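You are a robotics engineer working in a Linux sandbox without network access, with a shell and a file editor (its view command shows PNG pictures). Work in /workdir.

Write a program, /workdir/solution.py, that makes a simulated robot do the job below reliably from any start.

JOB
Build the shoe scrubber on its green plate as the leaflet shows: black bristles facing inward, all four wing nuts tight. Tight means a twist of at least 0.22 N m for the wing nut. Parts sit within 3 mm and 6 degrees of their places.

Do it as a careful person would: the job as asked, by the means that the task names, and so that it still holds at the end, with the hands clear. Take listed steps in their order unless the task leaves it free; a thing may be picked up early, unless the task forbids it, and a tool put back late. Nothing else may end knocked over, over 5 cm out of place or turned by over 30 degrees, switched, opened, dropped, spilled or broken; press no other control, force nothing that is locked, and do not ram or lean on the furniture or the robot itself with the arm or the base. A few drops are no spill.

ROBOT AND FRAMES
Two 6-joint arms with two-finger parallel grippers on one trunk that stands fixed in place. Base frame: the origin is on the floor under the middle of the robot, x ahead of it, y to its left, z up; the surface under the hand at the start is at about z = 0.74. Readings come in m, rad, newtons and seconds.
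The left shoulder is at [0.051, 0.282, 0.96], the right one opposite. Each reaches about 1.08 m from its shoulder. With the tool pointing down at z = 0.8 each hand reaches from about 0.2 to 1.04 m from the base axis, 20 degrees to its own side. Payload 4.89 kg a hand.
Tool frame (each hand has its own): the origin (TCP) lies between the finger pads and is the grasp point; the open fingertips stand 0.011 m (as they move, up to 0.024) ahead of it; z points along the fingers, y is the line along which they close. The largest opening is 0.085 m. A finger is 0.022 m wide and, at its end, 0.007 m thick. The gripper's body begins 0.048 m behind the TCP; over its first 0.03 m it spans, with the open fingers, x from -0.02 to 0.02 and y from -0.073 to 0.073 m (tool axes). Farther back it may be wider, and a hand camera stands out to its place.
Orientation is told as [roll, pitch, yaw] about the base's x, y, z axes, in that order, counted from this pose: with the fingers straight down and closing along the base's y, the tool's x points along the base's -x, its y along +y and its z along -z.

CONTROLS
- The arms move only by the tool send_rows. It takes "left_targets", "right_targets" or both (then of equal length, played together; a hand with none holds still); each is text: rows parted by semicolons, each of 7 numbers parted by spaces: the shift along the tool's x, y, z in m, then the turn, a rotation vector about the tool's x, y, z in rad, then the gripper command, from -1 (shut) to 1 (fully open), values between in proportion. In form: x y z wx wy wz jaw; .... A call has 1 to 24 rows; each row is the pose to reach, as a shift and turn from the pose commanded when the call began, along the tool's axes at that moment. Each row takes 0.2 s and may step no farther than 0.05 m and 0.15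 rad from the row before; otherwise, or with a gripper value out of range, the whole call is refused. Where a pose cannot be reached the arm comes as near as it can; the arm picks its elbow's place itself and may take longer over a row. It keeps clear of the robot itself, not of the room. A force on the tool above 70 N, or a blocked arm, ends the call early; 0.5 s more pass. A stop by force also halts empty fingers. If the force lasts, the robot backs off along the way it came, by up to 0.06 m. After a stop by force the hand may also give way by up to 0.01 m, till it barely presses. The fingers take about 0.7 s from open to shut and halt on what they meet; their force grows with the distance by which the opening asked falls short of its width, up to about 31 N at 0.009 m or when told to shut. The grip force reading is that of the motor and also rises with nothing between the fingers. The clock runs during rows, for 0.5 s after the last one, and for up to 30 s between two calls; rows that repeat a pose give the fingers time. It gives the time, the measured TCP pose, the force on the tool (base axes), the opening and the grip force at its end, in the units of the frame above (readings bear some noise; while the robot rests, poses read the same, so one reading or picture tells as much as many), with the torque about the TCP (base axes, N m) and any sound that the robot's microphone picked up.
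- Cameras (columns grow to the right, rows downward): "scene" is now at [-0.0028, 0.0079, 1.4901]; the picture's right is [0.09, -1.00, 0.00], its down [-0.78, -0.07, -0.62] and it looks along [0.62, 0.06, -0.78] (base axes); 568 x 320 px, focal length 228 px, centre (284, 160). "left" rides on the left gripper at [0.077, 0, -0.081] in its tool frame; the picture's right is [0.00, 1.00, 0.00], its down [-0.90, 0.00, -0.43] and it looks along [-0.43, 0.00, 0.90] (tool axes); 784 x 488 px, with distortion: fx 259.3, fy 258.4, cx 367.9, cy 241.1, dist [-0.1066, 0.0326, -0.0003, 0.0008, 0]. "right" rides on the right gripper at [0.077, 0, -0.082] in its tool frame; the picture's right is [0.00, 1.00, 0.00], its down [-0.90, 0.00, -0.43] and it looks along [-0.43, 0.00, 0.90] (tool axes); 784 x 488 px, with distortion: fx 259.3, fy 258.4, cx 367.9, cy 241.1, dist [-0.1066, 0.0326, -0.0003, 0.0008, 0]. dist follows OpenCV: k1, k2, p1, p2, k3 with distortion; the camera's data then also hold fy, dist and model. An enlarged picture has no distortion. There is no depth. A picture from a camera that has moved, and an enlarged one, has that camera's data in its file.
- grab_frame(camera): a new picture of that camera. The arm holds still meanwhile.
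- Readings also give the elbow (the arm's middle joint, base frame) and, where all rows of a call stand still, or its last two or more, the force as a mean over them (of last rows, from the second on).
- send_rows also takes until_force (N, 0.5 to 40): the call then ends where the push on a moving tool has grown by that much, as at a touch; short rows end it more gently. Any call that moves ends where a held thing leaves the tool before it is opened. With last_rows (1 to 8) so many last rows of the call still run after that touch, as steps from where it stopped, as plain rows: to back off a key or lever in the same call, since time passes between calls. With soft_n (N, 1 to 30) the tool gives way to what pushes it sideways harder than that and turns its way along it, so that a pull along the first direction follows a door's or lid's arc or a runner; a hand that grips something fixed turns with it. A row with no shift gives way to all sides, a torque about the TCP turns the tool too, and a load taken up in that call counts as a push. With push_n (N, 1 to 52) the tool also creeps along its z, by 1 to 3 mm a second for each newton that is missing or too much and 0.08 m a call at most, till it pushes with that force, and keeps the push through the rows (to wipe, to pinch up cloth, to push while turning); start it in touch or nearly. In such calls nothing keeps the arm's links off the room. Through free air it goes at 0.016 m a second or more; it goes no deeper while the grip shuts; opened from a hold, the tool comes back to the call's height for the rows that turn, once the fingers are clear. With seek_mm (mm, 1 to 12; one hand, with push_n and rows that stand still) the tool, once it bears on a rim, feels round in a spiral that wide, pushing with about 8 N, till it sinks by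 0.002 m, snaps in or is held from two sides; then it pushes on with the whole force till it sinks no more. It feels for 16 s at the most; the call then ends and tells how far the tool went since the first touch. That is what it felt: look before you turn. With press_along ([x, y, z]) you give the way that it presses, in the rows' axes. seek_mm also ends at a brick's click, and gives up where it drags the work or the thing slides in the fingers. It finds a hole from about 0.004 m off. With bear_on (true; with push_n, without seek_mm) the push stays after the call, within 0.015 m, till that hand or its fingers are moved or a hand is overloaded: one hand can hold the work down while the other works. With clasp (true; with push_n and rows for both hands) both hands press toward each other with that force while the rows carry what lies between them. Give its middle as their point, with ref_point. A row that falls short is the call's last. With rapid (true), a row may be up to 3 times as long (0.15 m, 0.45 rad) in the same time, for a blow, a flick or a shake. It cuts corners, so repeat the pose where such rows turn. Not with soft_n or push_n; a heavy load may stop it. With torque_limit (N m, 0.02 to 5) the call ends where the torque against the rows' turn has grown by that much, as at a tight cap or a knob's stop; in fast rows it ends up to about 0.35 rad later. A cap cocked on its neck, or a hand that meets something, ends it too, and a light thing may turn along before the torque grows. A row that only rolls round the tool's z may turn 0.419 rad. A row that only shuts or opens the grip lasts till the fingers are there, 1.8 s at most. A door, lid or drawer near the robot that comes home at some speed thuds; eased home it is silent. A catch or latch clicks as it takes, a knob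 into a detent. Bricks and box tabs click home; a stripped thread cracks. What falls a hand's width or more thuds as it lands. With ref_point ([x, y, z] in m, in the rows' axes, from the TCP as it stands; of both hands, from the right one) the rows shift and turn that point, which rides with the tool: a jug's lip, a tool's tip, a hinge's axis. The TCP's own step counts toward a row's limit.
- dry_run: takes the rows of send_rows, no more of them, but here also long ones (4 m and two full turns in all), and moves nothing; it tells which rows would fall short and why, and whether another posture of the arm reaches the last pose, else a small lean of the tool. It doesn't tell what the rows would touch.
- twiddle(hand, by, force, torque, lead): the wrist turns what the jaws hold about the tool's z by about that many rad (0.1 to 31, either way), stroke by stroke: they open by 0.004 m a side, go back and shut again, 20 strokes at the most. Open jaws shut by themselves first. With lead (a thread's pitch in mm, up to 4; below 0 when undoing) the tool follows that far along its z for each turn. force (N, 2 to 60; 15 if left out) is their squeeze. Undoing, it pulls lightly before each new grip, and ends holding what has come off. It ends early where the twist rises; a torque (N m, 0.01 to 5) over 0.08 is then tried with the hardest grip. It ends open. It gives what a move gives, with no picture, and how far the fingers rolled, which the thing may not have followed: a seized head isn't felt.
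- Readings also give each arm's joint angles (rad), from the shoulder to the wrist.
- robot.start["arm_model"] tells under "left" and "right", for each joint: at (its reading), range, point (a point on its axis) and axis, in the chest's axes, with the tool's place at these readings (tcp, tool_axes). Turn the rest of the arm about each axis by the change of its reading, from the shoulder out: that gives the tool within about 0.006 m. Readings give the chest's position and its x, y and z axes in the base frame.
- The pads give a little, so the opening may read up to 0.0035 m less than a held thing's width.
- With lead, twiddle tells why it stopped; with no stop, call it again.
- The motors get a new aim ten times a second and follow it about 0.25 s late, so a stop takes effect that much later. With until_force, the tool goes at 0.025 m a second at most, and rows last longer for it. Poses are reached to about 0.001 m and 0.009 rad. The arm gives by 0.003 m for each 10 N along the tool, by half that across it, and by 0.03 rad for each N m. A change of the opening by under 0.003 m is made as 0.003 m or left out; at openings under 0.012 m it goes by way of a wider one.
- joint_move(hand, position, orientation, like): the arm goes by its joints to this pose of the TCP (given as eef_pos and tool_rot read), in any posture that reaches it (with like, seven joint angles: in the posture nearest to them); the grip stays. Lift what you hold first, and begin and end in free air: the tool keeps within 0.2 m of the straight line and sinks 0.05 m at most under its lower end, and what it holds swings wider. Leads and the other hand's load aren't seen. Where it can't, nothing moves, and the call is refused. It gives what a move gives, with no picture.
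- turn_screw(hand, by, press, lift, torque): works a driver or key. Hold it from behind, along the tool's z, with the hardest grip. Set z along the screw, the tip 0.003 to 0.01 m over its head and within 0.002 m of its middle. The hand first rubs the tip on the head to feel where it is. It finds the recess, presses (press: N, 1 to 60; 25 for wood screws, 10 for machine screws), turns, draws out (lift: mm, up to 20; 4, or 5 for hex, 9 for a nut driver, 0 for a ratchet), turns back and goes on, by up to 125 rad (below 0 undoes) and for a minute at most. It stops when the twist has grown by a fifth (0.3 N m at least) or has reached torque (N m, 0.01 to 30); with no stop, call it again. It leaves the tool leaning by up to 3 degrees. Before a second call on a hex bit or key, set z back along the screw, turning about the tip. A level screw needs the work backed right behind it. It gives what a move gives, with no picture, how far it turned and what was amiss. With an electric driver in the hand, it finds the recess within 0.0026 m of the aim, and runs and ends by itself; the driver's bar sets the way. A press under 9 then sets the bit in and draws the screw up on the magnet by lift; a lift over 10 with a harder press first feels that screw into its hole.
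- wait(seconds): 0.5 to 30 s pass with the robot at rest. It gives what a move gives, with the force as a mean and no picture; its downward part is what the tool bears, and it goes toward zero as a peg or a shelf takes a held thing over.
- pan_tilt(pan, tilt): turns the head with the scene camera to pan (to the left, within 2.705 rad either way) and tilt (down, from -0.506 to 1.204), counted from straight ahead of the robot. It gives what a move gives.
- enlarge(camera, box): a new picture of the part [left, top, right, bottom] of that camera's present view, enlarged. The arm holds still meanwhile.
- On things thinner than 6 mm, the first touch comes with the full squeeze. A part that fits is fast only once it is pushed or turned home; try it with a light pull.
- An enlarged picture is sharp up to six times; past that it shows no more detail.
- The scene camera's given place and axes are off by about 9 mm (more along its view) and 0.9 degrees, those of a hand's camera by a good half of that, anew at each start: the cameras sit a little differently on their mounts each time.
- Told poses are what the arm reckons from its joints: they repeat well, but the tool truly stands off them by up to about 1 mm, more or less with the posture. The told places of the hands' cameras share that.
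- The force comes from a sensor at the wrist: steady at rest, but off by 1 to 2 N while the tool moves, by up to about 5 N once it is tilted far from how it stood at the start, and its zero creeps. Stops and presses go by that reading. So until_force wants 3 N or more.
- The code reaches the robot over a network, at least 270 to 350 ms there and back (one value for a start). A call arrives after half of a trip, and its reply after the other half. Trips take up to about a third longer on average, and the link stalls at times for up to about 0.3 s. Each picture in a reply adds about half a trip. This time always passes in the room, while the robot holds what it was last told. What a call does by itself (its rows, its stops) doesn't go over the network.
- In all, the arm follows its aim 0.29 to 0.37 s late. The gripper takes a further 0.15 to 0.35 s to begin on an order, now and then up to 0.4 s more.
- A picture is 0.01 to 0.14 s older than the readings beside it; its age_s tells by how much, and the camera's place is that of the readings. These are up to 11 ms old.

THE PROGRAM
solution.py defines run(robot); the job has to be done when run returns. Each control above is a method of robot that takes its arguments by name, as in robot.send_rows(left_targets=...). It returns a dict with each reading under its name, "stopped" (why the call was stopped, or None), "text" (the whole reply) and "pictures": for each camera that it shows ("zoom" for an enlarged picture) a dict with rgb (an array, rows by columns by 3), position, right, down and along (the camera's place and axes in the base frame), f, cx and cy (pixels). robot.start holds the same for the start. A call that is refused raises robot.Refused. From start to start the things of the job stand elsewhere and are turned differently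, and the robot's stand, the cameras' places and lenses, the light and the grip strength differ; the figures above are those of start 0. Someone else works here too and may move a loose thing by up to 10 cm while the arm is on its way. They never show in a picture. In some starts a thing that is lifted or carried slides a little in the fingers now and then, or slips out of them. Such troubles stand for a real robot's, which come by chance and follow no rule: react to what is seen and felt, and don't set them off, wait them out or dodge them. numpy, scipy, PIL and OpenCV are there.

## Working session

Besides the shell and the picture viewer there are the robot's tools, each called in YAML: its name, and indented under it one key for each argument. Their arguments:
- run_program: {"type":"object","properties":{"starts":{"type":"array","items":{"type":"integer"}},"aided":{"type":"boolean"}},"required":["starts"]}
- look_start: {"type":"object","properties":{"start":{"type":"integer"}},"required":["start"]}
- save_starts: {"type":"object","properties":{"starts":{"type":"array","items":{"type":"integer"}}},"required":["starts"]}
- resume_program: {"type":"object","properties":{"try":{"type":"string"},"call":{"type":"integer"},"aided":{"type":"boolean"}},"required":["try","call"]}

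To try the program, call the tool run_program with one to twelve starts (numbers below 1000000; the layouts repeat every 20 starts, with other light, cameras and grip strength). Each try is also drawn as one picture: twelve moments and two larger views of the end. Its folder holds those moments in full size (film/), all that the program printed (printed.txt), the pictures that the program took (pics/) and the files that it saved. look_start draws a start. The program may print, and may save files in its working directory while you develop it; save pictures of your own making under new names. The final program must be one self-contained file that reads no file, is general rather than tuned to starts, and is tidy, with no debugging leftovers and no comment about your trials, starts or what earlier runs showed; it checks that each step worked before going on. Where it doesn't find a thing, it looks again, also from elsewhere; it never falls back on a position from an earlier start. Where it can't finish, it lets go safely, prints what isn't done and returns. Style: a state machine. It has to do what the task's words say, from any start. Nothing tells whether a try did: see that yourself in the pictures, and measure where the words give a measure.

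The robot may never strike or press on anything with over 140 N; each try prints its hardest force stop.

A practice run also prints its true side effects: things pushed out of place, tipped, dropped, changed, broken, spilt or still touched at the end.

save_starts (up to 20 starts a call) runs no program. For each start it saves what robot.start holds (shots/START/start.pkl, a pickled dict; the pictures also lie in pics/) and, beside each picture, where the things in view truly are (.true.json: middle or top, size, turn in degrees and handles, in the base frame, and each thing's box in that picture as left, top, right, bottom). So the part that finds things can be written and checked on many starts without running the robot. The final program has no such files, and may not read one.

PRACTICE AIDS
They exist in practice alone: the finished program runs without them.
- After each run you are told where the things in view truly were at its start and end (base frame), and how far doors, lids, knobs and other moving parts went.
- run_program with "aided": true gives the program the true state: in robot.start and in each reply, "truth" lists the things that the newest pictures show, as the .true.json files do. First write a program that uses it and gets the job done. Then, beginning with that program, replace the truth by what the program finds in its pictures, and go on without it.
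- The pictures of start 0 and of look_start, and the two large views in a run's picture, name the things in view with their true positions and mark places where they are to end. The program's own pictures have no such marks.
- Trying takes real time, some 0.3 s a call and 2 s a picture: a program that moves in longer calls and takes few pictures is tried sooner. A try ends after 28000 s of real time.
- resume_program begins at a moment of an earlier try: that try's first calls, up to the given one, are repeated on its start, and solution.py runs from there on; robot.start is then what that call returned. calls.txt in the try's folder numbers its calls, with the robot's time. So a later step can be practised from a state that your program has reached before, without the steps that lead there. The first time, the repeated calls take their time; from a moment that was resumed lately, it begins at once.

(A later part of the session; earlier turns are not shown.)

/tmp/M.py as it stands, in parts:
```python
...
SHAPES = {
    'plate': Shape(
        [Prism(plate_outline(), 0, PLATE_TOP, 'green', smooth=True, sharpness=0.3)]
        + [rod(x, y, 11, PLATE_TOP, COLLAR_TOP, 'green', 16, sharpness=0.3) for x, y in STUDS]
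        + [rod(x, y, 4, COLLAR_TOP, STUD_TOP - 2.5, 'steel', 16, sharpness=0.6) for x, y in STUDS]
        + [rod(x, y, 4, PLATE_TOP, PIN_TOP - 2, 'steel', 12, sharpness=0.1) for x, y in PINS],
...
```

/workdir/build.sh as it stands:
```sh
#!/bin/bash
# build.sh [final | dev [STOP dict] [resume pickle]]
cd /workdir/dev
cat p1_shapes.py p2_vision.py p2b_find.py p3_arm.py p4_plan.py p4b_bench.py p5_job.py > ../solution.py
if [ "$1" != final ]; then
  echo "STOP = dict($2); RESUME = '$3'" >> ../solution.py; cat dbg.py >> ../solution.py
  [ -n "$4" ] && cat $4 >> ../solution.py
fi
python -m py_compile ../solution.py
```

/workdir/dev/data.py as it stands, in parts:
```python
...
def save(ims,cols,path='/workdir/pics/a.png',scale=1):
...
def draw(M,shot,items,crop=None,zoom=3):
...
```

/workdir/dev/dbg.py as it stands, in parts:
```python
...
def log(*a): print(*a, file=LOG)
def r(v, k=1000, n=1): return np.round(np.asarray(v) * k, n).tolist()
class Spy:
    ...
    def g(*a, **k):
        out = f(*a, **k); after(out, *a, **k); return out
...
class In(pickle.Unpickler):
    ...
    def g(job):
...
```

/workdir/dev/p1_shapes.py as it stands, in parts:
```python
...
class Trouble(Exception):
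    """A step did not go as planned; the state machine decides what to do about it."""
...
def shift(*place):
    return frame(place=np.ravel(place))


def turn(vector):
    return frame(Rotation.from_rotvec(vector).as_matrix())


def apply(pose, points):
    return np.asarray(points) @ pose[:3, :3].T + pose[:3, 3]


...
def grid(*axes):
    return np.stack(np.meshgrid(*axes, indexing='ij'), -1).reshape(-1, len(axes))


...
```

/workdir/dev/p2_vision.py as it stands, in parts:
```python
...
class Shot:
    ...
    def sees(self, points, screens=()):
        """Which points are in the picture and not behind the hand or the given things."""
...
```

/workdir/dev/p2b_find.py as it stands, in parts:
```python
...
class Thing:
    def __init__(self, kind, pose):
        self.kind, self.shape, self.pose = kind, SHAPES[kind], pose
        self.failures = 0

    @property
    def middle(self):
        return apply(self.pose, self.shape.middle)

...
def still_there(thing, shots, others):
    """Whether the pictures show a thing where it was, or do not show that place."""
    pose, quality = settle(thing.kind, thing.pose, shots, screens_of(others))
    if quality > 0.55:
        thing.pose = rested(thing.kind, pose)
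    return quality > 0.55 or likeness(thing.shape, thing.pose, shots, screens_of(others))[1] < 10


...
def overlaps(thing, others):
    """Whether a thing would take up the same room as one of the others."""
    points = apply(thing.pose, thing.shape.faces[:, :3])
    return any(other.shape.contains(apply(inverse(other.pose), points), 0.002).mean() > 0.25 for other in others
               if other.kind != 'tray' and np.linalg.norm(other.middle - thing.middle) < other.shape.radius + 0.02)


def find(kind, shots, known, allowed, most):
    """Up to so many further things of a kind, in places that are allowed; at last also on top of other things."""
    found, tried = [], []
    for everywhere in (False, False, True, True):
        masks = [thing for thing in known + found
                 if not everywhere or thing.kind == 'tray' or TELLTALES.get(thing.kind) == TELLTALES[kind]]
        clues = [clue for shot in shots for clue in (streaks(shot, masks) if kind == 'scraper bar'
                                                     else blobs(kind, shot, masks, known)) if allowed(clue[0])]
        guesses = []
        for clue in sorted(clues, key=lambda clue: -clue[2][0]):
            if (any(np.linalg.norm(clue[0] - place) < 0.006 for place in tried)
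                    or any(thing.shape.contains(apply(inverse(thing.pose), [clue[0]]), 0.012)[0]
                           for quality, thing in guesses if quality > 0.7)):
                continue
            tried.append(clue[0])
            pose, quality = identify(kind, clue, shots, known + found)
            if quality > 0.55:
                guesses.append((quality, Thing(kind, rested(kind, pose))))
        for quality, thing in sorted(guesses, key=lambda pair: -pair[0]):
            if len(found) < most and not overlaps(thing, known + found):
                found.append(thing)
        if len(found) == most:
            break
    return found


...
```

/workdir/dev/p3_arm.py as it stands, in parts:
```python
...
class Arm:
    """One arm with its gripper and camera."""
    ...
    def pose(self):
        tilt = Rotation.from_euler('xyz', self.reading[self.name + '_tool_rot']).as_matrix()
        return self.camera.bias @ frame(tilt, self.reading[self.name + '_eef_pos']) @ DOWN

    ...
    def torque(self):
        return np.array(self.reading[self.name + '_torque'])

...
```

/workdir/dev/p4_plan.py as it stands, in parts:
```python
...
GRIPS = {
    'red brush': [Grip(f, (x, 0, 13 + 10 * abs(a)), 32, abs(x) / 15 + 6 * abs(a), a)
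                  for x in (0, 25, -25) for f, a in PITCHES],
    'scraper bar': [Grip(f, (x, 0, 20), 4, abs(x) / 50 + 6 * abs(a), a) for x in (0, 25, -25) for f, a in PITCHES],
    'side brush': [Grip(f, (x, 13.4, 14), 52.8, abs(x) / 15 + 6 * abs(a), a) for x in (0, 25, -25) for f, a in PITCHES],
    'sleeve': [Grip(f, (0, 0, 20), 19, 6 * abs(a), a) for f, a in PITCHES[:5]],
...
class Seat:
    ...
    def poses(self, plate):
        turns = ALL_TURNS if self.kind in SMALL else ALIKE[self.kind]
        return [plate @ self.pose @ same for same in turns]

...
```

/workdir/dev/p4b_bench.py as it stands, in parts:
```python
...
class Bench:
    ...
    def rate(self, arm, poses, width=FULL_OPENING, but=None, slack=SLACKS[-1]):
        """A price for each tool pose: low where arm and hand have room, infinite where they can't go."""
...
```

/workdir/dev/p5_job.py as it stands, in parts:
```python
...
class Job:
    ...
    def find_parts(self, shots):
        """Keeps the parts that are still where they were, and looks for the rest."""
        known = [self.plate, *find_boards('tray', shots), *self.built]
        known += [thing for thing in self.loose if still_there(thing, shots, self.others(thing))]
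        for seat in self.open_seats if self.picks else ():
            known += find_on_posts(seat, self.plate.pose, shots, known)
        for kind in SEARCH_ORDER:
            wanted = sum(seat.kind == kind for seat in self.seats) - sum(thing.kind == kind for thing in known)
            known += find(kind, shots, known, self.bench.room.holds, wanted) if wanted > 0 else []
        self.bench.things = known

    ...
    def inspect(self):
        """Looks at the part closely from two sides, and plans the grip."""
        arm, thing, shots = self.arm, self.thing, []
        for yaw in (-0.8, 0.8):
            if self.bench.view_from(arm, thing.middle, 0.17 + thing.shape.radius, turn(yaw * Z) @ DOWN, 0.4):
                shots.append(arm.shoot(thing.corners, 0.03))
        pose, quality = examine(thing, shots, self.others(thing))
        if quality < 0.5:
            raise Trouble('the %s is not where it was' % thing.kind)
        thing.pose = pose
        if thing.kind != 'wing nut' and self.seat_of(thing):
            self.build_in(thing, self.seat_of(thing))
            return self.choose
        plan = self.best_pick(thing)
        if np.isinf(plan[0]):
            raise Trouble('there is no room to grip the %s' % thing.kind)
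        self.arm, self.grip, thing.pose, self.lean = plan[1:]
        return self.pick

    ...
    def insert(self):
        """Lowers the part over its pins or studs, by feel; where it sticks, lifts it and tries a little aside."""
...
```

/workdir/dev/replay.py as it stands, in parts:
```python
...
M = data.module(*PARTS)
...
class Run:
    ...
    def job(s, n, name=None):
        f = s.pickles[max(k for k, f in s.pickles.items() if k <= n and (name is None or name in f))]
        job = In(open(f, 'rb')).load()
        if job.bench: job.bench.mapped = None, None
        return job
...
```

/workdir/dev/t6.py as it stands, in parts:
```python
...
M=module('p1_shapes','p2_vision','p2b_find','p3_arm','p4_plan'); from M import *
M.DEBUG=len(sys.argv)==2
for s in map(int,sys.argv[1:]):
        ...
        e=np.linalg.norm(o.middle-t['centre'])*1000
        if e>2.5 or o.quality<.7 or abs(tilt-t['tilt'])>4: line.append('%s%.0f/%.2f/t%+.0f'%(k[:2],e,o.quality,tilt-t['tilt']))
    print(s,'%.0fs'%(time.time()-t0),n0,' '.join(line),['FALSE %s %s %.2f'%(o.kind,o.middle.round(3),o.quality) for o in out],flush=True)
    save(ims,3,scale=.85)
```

```bash
cd /workdir/dev; sed -i "s/ or o.quality<.7//; s/line.append('%s%.0f\/%.2f\/t%+.0f'%(k\[:2\],e,o.quality,/line.append('%s%.0f\/t%+.0f'%(k[:2],e,/; s/'FALSE %s %s %.2f'%(o.kind,o.middle.round(3),o.quality)/'FALSE %s %s'%(o.kind,o.middle.round(3))/" t6.py; ls ../runs/*/data.pkl | tr '\n' ' '; (python t6.py 0 1 2 3 4 > /tmp/a.txt &  python t6.py 5 6 9 10 12 > /tmp/b.txt; wait); cat /tmp/a.txt /tmp/b.txt
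cat > t11.py <<'E'
# how marginal are the seats for the nominal grips?
from replay import *
R=Run('015_start2'); job=R.job(60,'choose'); rng=np.random.default_rng(0)
job.put_aside=False; job.bench.shunned=[]
base=job.plate.pose.copy(); bad={}
for it in range(25):
    job.plate.pose=M.shift(*rng.uniform(-.01,.01,2),0)@base@M.turn(M.Z*(rng.uniform(-.25,.25)+np.pi/2*rng.integers(4)))
    job.bench.things=[job.plate]
    for s in job.seats: s.thing=None
    for k,s in enumerate(job.seats):
        ok=[]
        for off in (0,0.001,-0.001):
            ok.append(min(job.bench.rate(a,np.array(s.poses(job.plate.pose))@M.shift(off,off*.5,off)@g.pose,g.width,slack=.002).min() for a in job.arms for g in M.GRIPS[s.kind][:30] if abs(g.pose[2,2])>.99))
        bad.setdefault((k,s.kind),[]).append(max(ok))
        s.thing=M.Thing(s.kind,job.plate.pose@s.pose); job.bench.things.append(s.thing)
for k,v in bad.items(): print(k,np.isinf(v).sum(),np.round(np.percentile(v,[0,50]),1),np.round(max(v),1))
E
python t11.py
```

```text
../runs/008_start0/data.pkl ../runs/008_start7/data.pkl ../runs/009_start1/data.pkl ../runs/009_start10/data.pkl ../runs/009_start12/data.pkl ../runs/009_start2/data.pkl ../runs/009_start3/data.pkl ../runs/009_start4/data.pkl ../runs/009_start5/data.pkl ../runs/009_start6/data.pkl ../runs/009_start9/data.pkl 0 26s 3 sc5/t-7 si1/t+180 []
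1 41s 3 sc3/t-0 si2/t+180 sl3/t+0 wi3/t-0 wi3/t+4 wi5/t-0 []
2 40s 3 re3/t+0 sc3/t+0 si3/t+0 wi3/t+0 []
3 39s 3 sc4/t-0 []
4 19s 3  []
5 39s 3 si1/t+180 MISS sleeve [0.582, 0.196, 0.749] t90 ['FALSE sleeve [ 0.898 -0.332  0.757]']
6 30s 3  []
9 22s 3 sc3/t+0 wi4/t+0 wi3/t-0 []
10 28s 3 sc2/t-7 wi3/t+0 []
12 26s 3  []
(0, 'red brush') 0 [0.4 0.5] 0.7
(1, 'red brush') 0 [10.8 10.9] 11.1
(2, 'red brush') 0 [10.8 10.9] 11.2
(3, 'scraper bar') 0 [3.1 4.5] 4.8
(4, 'scraper bar') 0 [3.1 4.4] 4.8
(5, 'sleeve') 0 [4.  4.1] 4.4
(6, 'sleeve') 0 [4.  4.1] 4.4
(7, 'sleeve') 0 [4.  4.1] 4.5
(8, 'sleeve') 0 [4.  4.2] 4.4
(9, 'side brush') 0 [0.3 0.4] 0.7
(10, 'side brush') 0 [0.3 0.4] 0.7
(11, 'wing nut') 0 [4.4 4.4] 4.8
(12, 'wing nut') 0 [4.4 4.4] 4.8
(13, 'wing nut') 0 [4.4 4.4] 4.8
(14, 'wing nut') 0 [4.4 4.5] 4.7/workdir/dev/t6.py:30: RuntimeWarning: invalid value encountered in arccos
  o=c[0]; out.remove(o); tilt=np.degrees(np.arccos(o.pose[2,2]))
/workdir/dev/t6.py:30: RuntimeWarning: invalid value encountered in arccos
  o=c[0]; out.remove(o); tilt=np.degrees(np.arccos(o.pose[2,2]))
```

```bash
cd /workdir/dev; cat > /tmp/p.py <<'E'
import sys; sys.path.insert(0,'/workdir/dev')
src=open('/workdir/dev/t6.py').read()
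src=src.replace("M.DEBUG=len(sys.argv)==2","""_i=M.identify
def ident(kind,clue,shots,known):
    p,q=_i(kind,clue,shots,known)
    if kind=='sleeve': print(clue[0].round(3),np.round(clue[2],3),len(known),'%.2f'%q,None if p is None else apply(p,SHAPES[kind].middle).round(3))
    return p,q
M.identify=ident""")
exec(src)
print([(t['centre'],t['tilt']) for t in T if 'sleeve' in t['name']])
o=out[0]
save([draw(M,sh,[(o.shape,o.pose)],crop=o.middle+grid([-.04,.04],[-.04,.04],[0]),zoom=4) for sh in S if sh.sees(o.middle[None])[0]]+[draw(M,sh,[(t.shape,t.pose) for t in known if t.kind=='sleeve'],crop=np.array([.582,.196,.749])+grid([-.04,.04],[-.04,.04],[0]),zoom=4) for sh in S if sh.sees(np.array([[.582,.196,.749]]))[0]],3)
E
python /tmp/p.py 5
```

```text
[ 0.909 -0.071  0.755] [0.104 0.019] 12 0.00 None
[ 0.771 -0.414  0.763] [0.078 0.013] 12 0.21 [ 0.793 -0.415  0.757]
[ 0.906 -0.327  0.755] [0.057 0.016] 12 0.56 [ 0.898 -0.332  0.757]
[0.582 0.181 0.755] [0.045 0.036] 12 0.87 [0.583 0.176 0.749]
[ 0.897 -0.33   0.755] [0.037 0.01 ] 12 0.52 [ 0.898 -0.337  0.747]
[0.632 0.123 0.775] [0.033 0.017] 12 0.88 [0.636 0.128 0.763]
[ 0.702 -0.187  0.755] [0.032 0.012] 12 0.00 None
[0.661 0.289 0.763] [0.03  0.015] 12 0.90 [0.664 0.295 0.764]
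[ 0.801 -0.414  0.763] [0.024 0.009] 12 0.24 [ 0.8   -0.417  0.758]
[ 0.96  -0.355  0.755] [0.015 0.012] 12 0.43 [ 0.953 -0.353  0.749]
5 33s 3 si1/t+180 MISS sleeve [0.582, 0.196, 0.749] t90 ['FALSE sleeve [ 0.898 -0.332  0.757]']
[([0.582, 0.196, 0.749], 90), ([0.664, 0.296, 0.764], 0), ([0.582, 0.176, 0.749], 90), ([0.636, 0.128, 0.764], 0)]<string>:35: RuntimeWarning: invalid value encountered in arccos
```

View /workdir/pics/a.png

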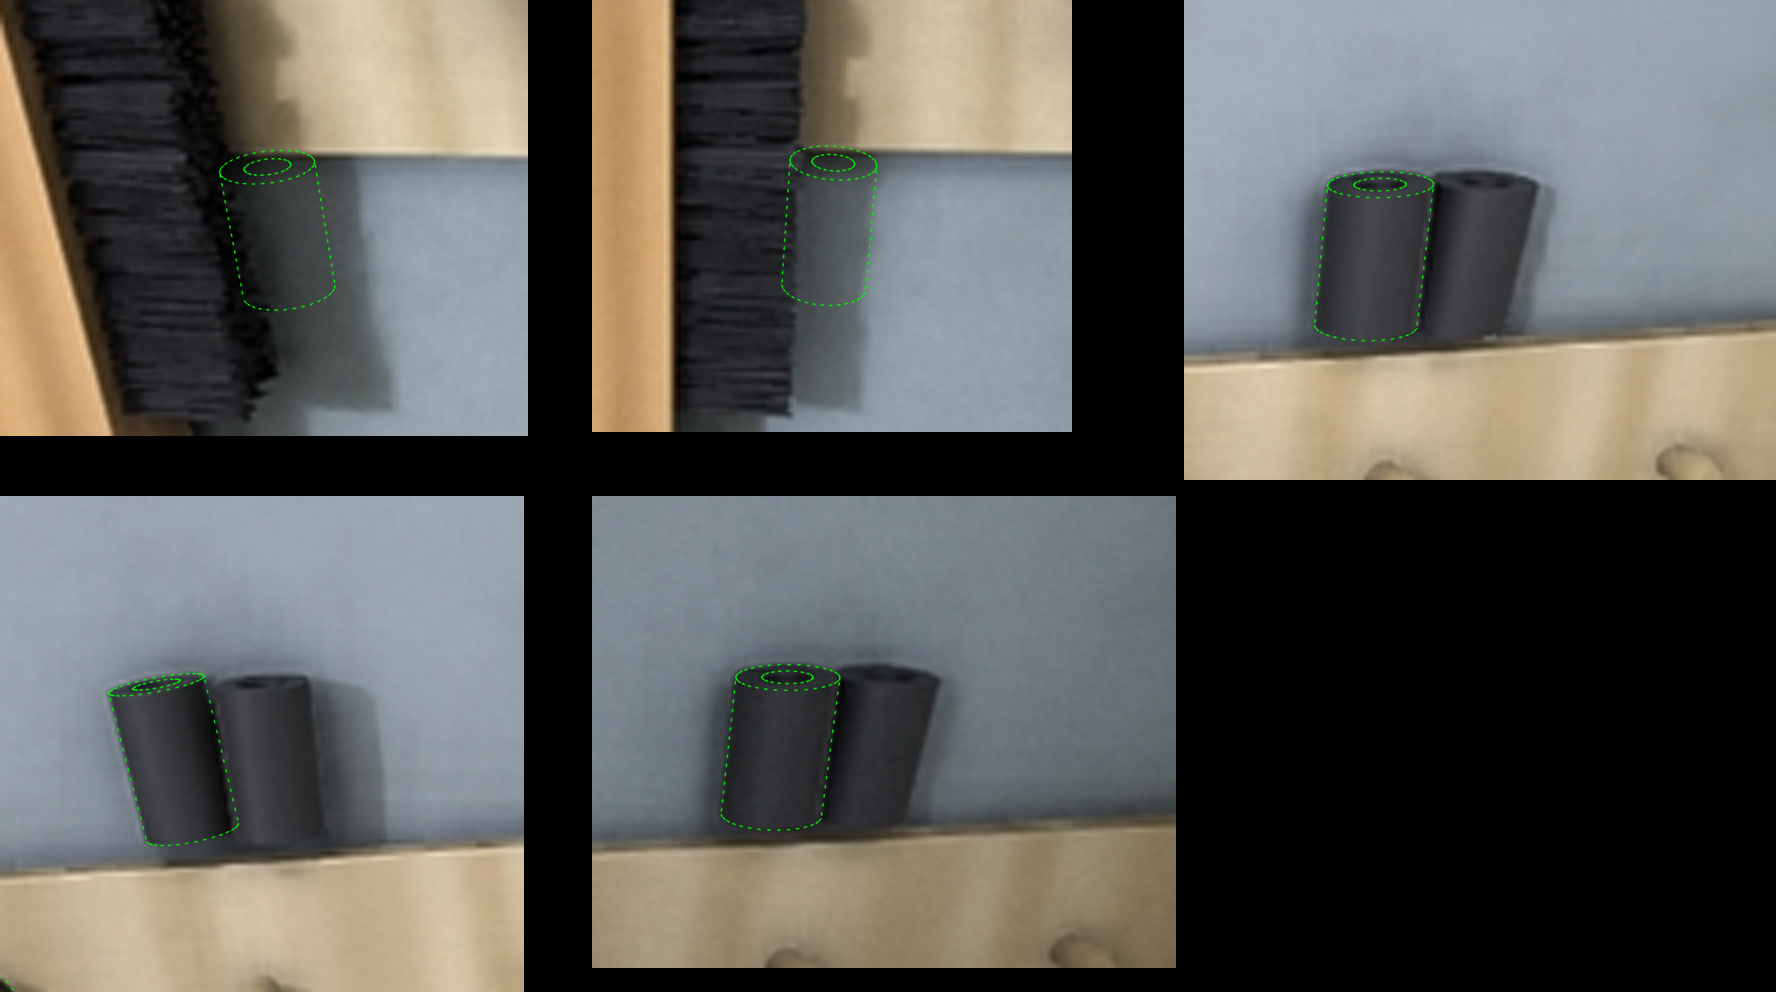

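```bash
cd /workdir/dev; python - <<'E'
def sub(f, a, b, n=1):
    s = open(f).read(); assert s.count(a) >= 1, (f, a); open(f, 'w').write(s.replace(a, b) if n == 0 else s.replace(a, b, n))
sub('p2b_find.py', '''    found, tried = [], []
    for everywhere in (False, False, True, True):
''', '''    found, tried, guesses = [], [], []
    for everywhere, least in ((False, 0.7), (False, 0.7), (False, 0.7), (True, 0.7), (True, 0.55)):
''')
sub('p2b_find.py', "        guesses = []\n        for clue", "        for clue")
sub('p2b_find.py', "if len(found) < most and not overlaps(thing, known + found):", "if len(found) < most and quality > least and not overlaps(thing, known + found):")
sub('p2b_find.py', "for quality, thing in guesses if quality > 0.7)):", "for quality, thing in guesses if quality > 0.7 and thing not in found)):")
sub('p5_job.py', '''        if quality < 0.5:
            raise Trouble('the %s is not where it was' % thing.kind)
''', '''        if quality < 0.5:
            thing.doubted = True
            raise Trouble('the %s is not where it was' % thing.kind)
''')
sub('p5_job.py', "for thing in self.loose if still_there(", "for thing in self.loose if not thing.doubted and still_there(")
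sub('p2b_find.py', "        self.failures = 0\n", "        self.failures, self.doubted = 0, False\n")
E
(python t6.py 0 1 2 3 4 > /tmp/a.txt 2>/dev/null &  python t6.py 5 6 9 10 12 > /tmp/b.txt 2>/dev/null; wait); cat /tmp/a.txt /tmp/b.txt
cd ..; cat > dev/x_strip.py <<'E'
_in_load = In.load
def _load(s):
    job = _in_load(s)
    job.bench.shunned, job.put_aside, job.stale, job.chance = [], False, False, np.random.default_rng(0)
    for t in job.bench.things + [job.thing]: t.failures, t.doubted = 0, False
    return job
In.load = _load
_roll = Arm.roll
def roll(arm, angle, step, **k):
    out = _roll(arm, angle, step, **k); log('  roll %.2f' % angle, 'spin %.2f' % arm.spin, r(arm.pose[:3, 3]), 'F', r(arm.force, 1), 'Tz', arm.torque[2], 'w', r(arm.width), out); return out
Arm.roll = roll
TIGHT = 1.0
E
./build.sh dev "choose=0,recover=0" /workdir/runs/015_start2/s_0368_tighten.pkl x_strip.py
```

```text
0 25s 3 sc5/t-7 si1/t+180 []
1 38s 3 sc3/t-0 si2/t+180 sl3/t+0 wi3/t-0 wi3/t+4 wi5/t-0 []
2 36s 3 re3/t+0 sc3/t+0 si3/t+0 wi3/t+0 []
3 36s 3 sc4/t-0 []
4 19s 3  []
5 37s 3 si1/t+180 []
6 29s 3  []
9 21s 3 sc3/t+0 wi4/t+0 wi3/t-0 []
10 28s 3 sc2/t-7 wi3/t+0 []
12 25s 3  []
```

resume_program:
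  try: "015_start2"
  call: 368
  aided: true

```text
start 2: the program ran to its end; ended at 1031 s after 71 calls; force stops 0; side effects: none; picture: runs/018_start2/film.png
truly, at the start (base frame, m): green scrubber plate middle [0.691, 0.067, 0.789], turned 3.0 degrees; red bottom brush middle [0.772, 0.232, 0.769], turned -90.0 degrees; red bottom brush middle [0.772, 0.296, 0.769], turned -90.0 degrees; red bottom brush middle [0.772, 0.36, 0.769], turned -90.0 degrees; scraper bar middle [0.831, 0.442, 0.766], turned 179.0 degrees; black side brush middle [0.772, -0.13, 0.764], turned -90.0 degrees; scraper bar middle [0.797, -0.338, 0.766], turned -158.0 degrees; black side brush middle [0.85, -0.222, 0.764], turned -106.0 degrees; spacer sleeve middle [0.483, 0.243, 0.755], turned 23.0 degrees; spacer sleeve middle [0.558, 0.273, 0.755], turned 150.0 degrees; spacer sleeve middle [0.571, 0.409, 0.749], turned 96.0 degrees; spacer sleeve middle [0.605, 0.335, 0.764], turned -160.0 degrees; wing nut middle [0.554, -0.128, 0.748], turned -166.0 degrees; wing nut middle [0.554, -0.316, 0.748], turned -145.0 degrees; wing nut middle [0.619, -0.24, 0.757], turned -125.0 degrees; wing nut middle [0.63, -0.313, 0.76], turned 0.0 degrees
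truly, at the end (base frame, m): green scrubber plate middle [0.691, 0.067, 0.789], turned 3.0 degrees; red bottom brush middle [0.741, 0.069, 0.77], turned -177.0 degrees; red bottom brush middle [0.69, 0.067, 0.77], turned -177.0 degrees; red bottom brush middle [0.641, 0.064, 0.77], turned -177.0 degrees; scraper bar middle [0.686, 0.149, 0.775], turned -177.0 degrees; black side brush middle [0.77, 0.071, 0.807], turned -177.0 degrees; scraper bar middle [0.695, -0.016, 0.775], turned -177.0 degrees; black side brush middle [0.612, 0.063, 0.807], turned 3.0 degrees; spacer sleeve middle [0.603, -0.021, 0.777], turned -4.0 degrees; spacer sleeve middle [0.788, -0.01, 0.777], turned 117.0 degrees; spacer sleeve middle [0.594, 0.145, 0.777], turned -171.0 degrees; wing nut middle [0.554, -0.128, 0.748], turned -166.0 degrees; wing nut middle [0.554, -0.316, 0.748], turned -145.0 degrees; wing nut middle [0.617, -0.242, 0.757], turned -125.0 degrees; wing nut middle [0.603, -0.021, 0.833], turned -38.0 degrees; side brush board middle [0.742, -0.22, 0.748], turned -90.0 degrees
wing nut built in
```

```bash
cd /workdir; grep -v "jaws\|push_n" runs/018_start2/log.txt | cut -c1-160
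```

```text
tighten #368 t=0 cpu=1
  roll 1.44 spin 1.57 [601.6, -23.5, 856.5] F [-4.0, -6.0, 3.8] Tz 0.01 w 16.0 False
  roll -3.14 spin -1.57 [602.5, -21.9, 855.5] F [0.8, 0.0, 0.4] Tz -0.02 w 49.6 False
  roll 3.15 spin 1.57 [600.7, -21.8, 855.8] F [-2.9, 2.5, 2.6] Tz 0.0 w 16.0 False
  roll -3.14 spin -1.57 [601.7, -23.0, 854.4] F [0.3, 0.1, 0.1] Tz -0.02 w 49.6 False
  roll 3.14 spin 1.57 [601.0, -22.4, 854.9] F [-3.4, -1.3, 5.1] Tz -0.01 w 16.0 False
  roll -3.14 spin -1.57 [601.7, -22.5, 853.4] F [0.7, -0.2, 0.2] Tz -0.03 w 49.6 False
  roll 3.14 spin 1.57 [601.3, -22.5, 854.3] F [0.0, -0.7, 4.9] Tz 0.0 w 16.0 False
  roll -3.14 spin -1.57 [601.4, -22.9, 852.7] F [0.6, 0.0, 0.5] Tz -0.04 w 49.6 False
  roll 3.14 spin 1.57 [600.9, -22.2, 854.3] F [-0.3, -0.8, 4.5] Tz -0.01 w 16.0 False
  roll -3.14 spin -1.57 [601.0, -22.5, 852.1] F [0.8, 0.0, 0.3] Tz -0.04 w 49.6 False
  roll 3.14 spin 1.57 [601.2, -22.8, 854.5] F [0.7, -0.4, 2.3] Tz 0.0 w 16.0 False
  roll -3.14 spin -1.57 [601.3, -22.8, 853.4] F [1.4, -0.1, 0.5] Tz -0.03 w 49.6 False
  roll 3.14 spin 1.57 [601.3, -23.0, 853.8] F [3.1, -3.2, 2.6] Tz 0.0 w 16.0 False
  roll -3.14 spin -1.57 [600.7, -22.1, 852.5] F [0.7, -0.4, 0.2] Tz -0.04 w 49.6 False
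  roll 3.14 spin 1.57 [601.2, -21.9, 853.2] F [-2.4, 1.8, 2.1] Tz -0.01 w 16.0 False
  roll -3.14 spin -1.57 [601.5, -22.9, 852.1] F [0.4, 0.0, 0.4] Tz -0.05 w 49.6 False
  roll 3.14 spin 1.58 [601.5, -22.9, 852.1] F [-0.4, -3.0, 2.8] Tz 0.0 w 16.0 False
  roll -3.14 spin -1.57 [601.2, -22.6, 851.1] F [0.8, 0.2, 0.3] Tz -0.04 w 49.6 False
  roll 3.14 spin 1.57 [601.2, -22.6, 851.3] F [-0.6, -0.9, 5.1] Tz -0.01 w 16.0 False
  roll -3.14 spin -1.57 [601.3, -22.6, 849.6] F [0.5, 0.4, 0.2] Tz -0.03 w 49.6 False
  roll 3.14 spin 1.57 [601.1, -22.5, 850.7] F [-0.1, -0.8, 4.8] Tz -0.01 w 15.7 False
  roll -3.14 spin -1.57 [601.4, -22.7, 848.8] F [0.8, 0.2, 0.2] Tz -0.03 w 49.6 False
  roll 3.14 spin 1.57 [601.1, -22.7, 850.0] F [0.4, -0.8, 3.0] Tz -0.01 w 14.8 False
  roll -3.14 spin -1.57 [601.1, -22.4, 849.0] F [0.8, -0.3, 0.3] Tz -0.04 w 50.1 False
  roll 3.14 spin 0.59 [601.6, -22.7, 849.7] F [0.1, -0.4, 1.5] Tz -0.2 w 14.8 True
  roll 0.08 spin 0.65 [601.6, -22.7, 849.7] F [0.7, -0.4, 0.2] Tz 0.19 w 14.8 False
  roll 0.08 spin 0.73 [601.5, -22.7, 849.7] F [0.9, -0.3, 0.5] Tz 0.22 w 14.8 False
  roll 0.08 spin 0.81 [601.5, -22.7, 849.7] F [0.3, -0.4, 1.2] Tz 0.3 w 14.8 False
  roll 0.08 spin 0.89 [601.5, -22.7, 849.7] F [2.0, 0.6, 0.6] Tz 0.36 w 14.8 False
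  roll 0.08 spin 0.97 [601.3, -22.5, 849.4] F [1.9, 0.1, 0.4] Tz 0.44 w 14.8 False
  roll 0.08 spin 1.05 [601.3, -22.4, 849.4] F [1.8, 0.0, 0.4] Tz 0.54 w 15.1 False
  roll 0.08 spin 1.12 [601.3, -22.4, 849.4] F [0.2, -1.0, 1.8] Tz 0.66 w 15.1 False
  roll 0.08 spin 1.20 [601.3, -22.4, 849.4] F [1.4, 0.1, 0.7] Tz 0.59 w 15.1 False
  roll 0.08 spin 1.28 [601.3, -22.5, 849.4] F [1.9, -0.4, 0.4] Tz 0.75 w 15.1 False
  roll 0.08 spin 1.36 [601.4, -22.5, 849.4] F [0.4, -0.8, 1.8] Tz 0.87 w 15.7 False
  roll -3.14 spin -1.76 [601.4, -22.4, 849.3] F [0.8, -0.1, 0.3] Tz -0.04 w 50.4 False
  roll 3.34 spin -1.75 [601.4, -22.6, 849.4] F [0.5, 0.2, 0.8] Tz -0.25 w 14.8 True
  roll 0.08 spin -1.70 [601.3, -22.5, 849.4] F [1.1, 0.1, 0.3] Tz 0.4 w 14.8 False
  roll 0.08 spin -1.64 [601.2, -22.3, 849.4] F [1.8, -0.1, 0.7] Tz 0.85 w 15.7 False
  roll 0.08 spin -1.56 [601.1, -22.3, 849.3] F [2.1, -0.3, 0.4] Tz 1.01 w 16.0 False
verify #436 t=1025 cpu=1
  settle wing nut q 0.98 moved [-0.5, -0.3, 0.7] at [602.0, -22.0, 833.0] tilt 0 err [-0.7, -1.3, 0.4] true tilt 0
choose #439 t=1030 cpu=2
```

```bash
cd /workdir; cat build.sh; ls dev; wc -l dev/p*.py dev/dbg.py; ls runs | tail -20
```

```text
#!/bin/bash
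# build.sh [final | dev [STOP dict] [resume pickle]]
cd /workdir/dev
cat p1_shapes.py p2_vision.py p2b_find.py p3_arm.py p4_plan.py p4b_bench.py p5_job.py > ../solution.py
if [ "$1" != final ]; then
  echo "STOP = dict($2); RESUME = '$3'" >> ../solution.py; cat dbg.py >> ../solution.py
  [ -n "$4" ] && cat $4 >> ../solution.py
fi
python -m py_compile ../solution.py
base0.py
cal1.py
cal_left.npy
cal_right.npy
data.py
dbg.py
mont.py
off.py
p1_shapes.py
p2_vision.py
p2b_find.py
p3_arm.py
p4_plan.py
p4b_bench.py
p5_job.py
rect.py
replay.py
t1.py
t10.py
t11.py
t2.py
t3.py
t4.py
t5.py
t6.py
t7.py
t8.py
t9.py
topview.py
x_servo.py
x_strip.py
x_survey.py
x_tight.py
x_wall.py
   260 dev/p1_shapes.py
   358 dev/p2_vision.py
   239 dev/p2b_find.py
   155 dev/p3_arm.py
   154 dev/p4_plan.py
   153 dev/p4b_bench.py
   490 dev/p5_job.py
   126 dev/dbg.py
  1935 total
009_start3
009_start4
009_start5
009_start6
009_start9
010_start6
011_start5
012_start0
013_start0
014_start0
014_start1
015_start0
015_start1
015_start12
015_start2
015_start5
015_start7
016_start2
017_start2
018_start2
```

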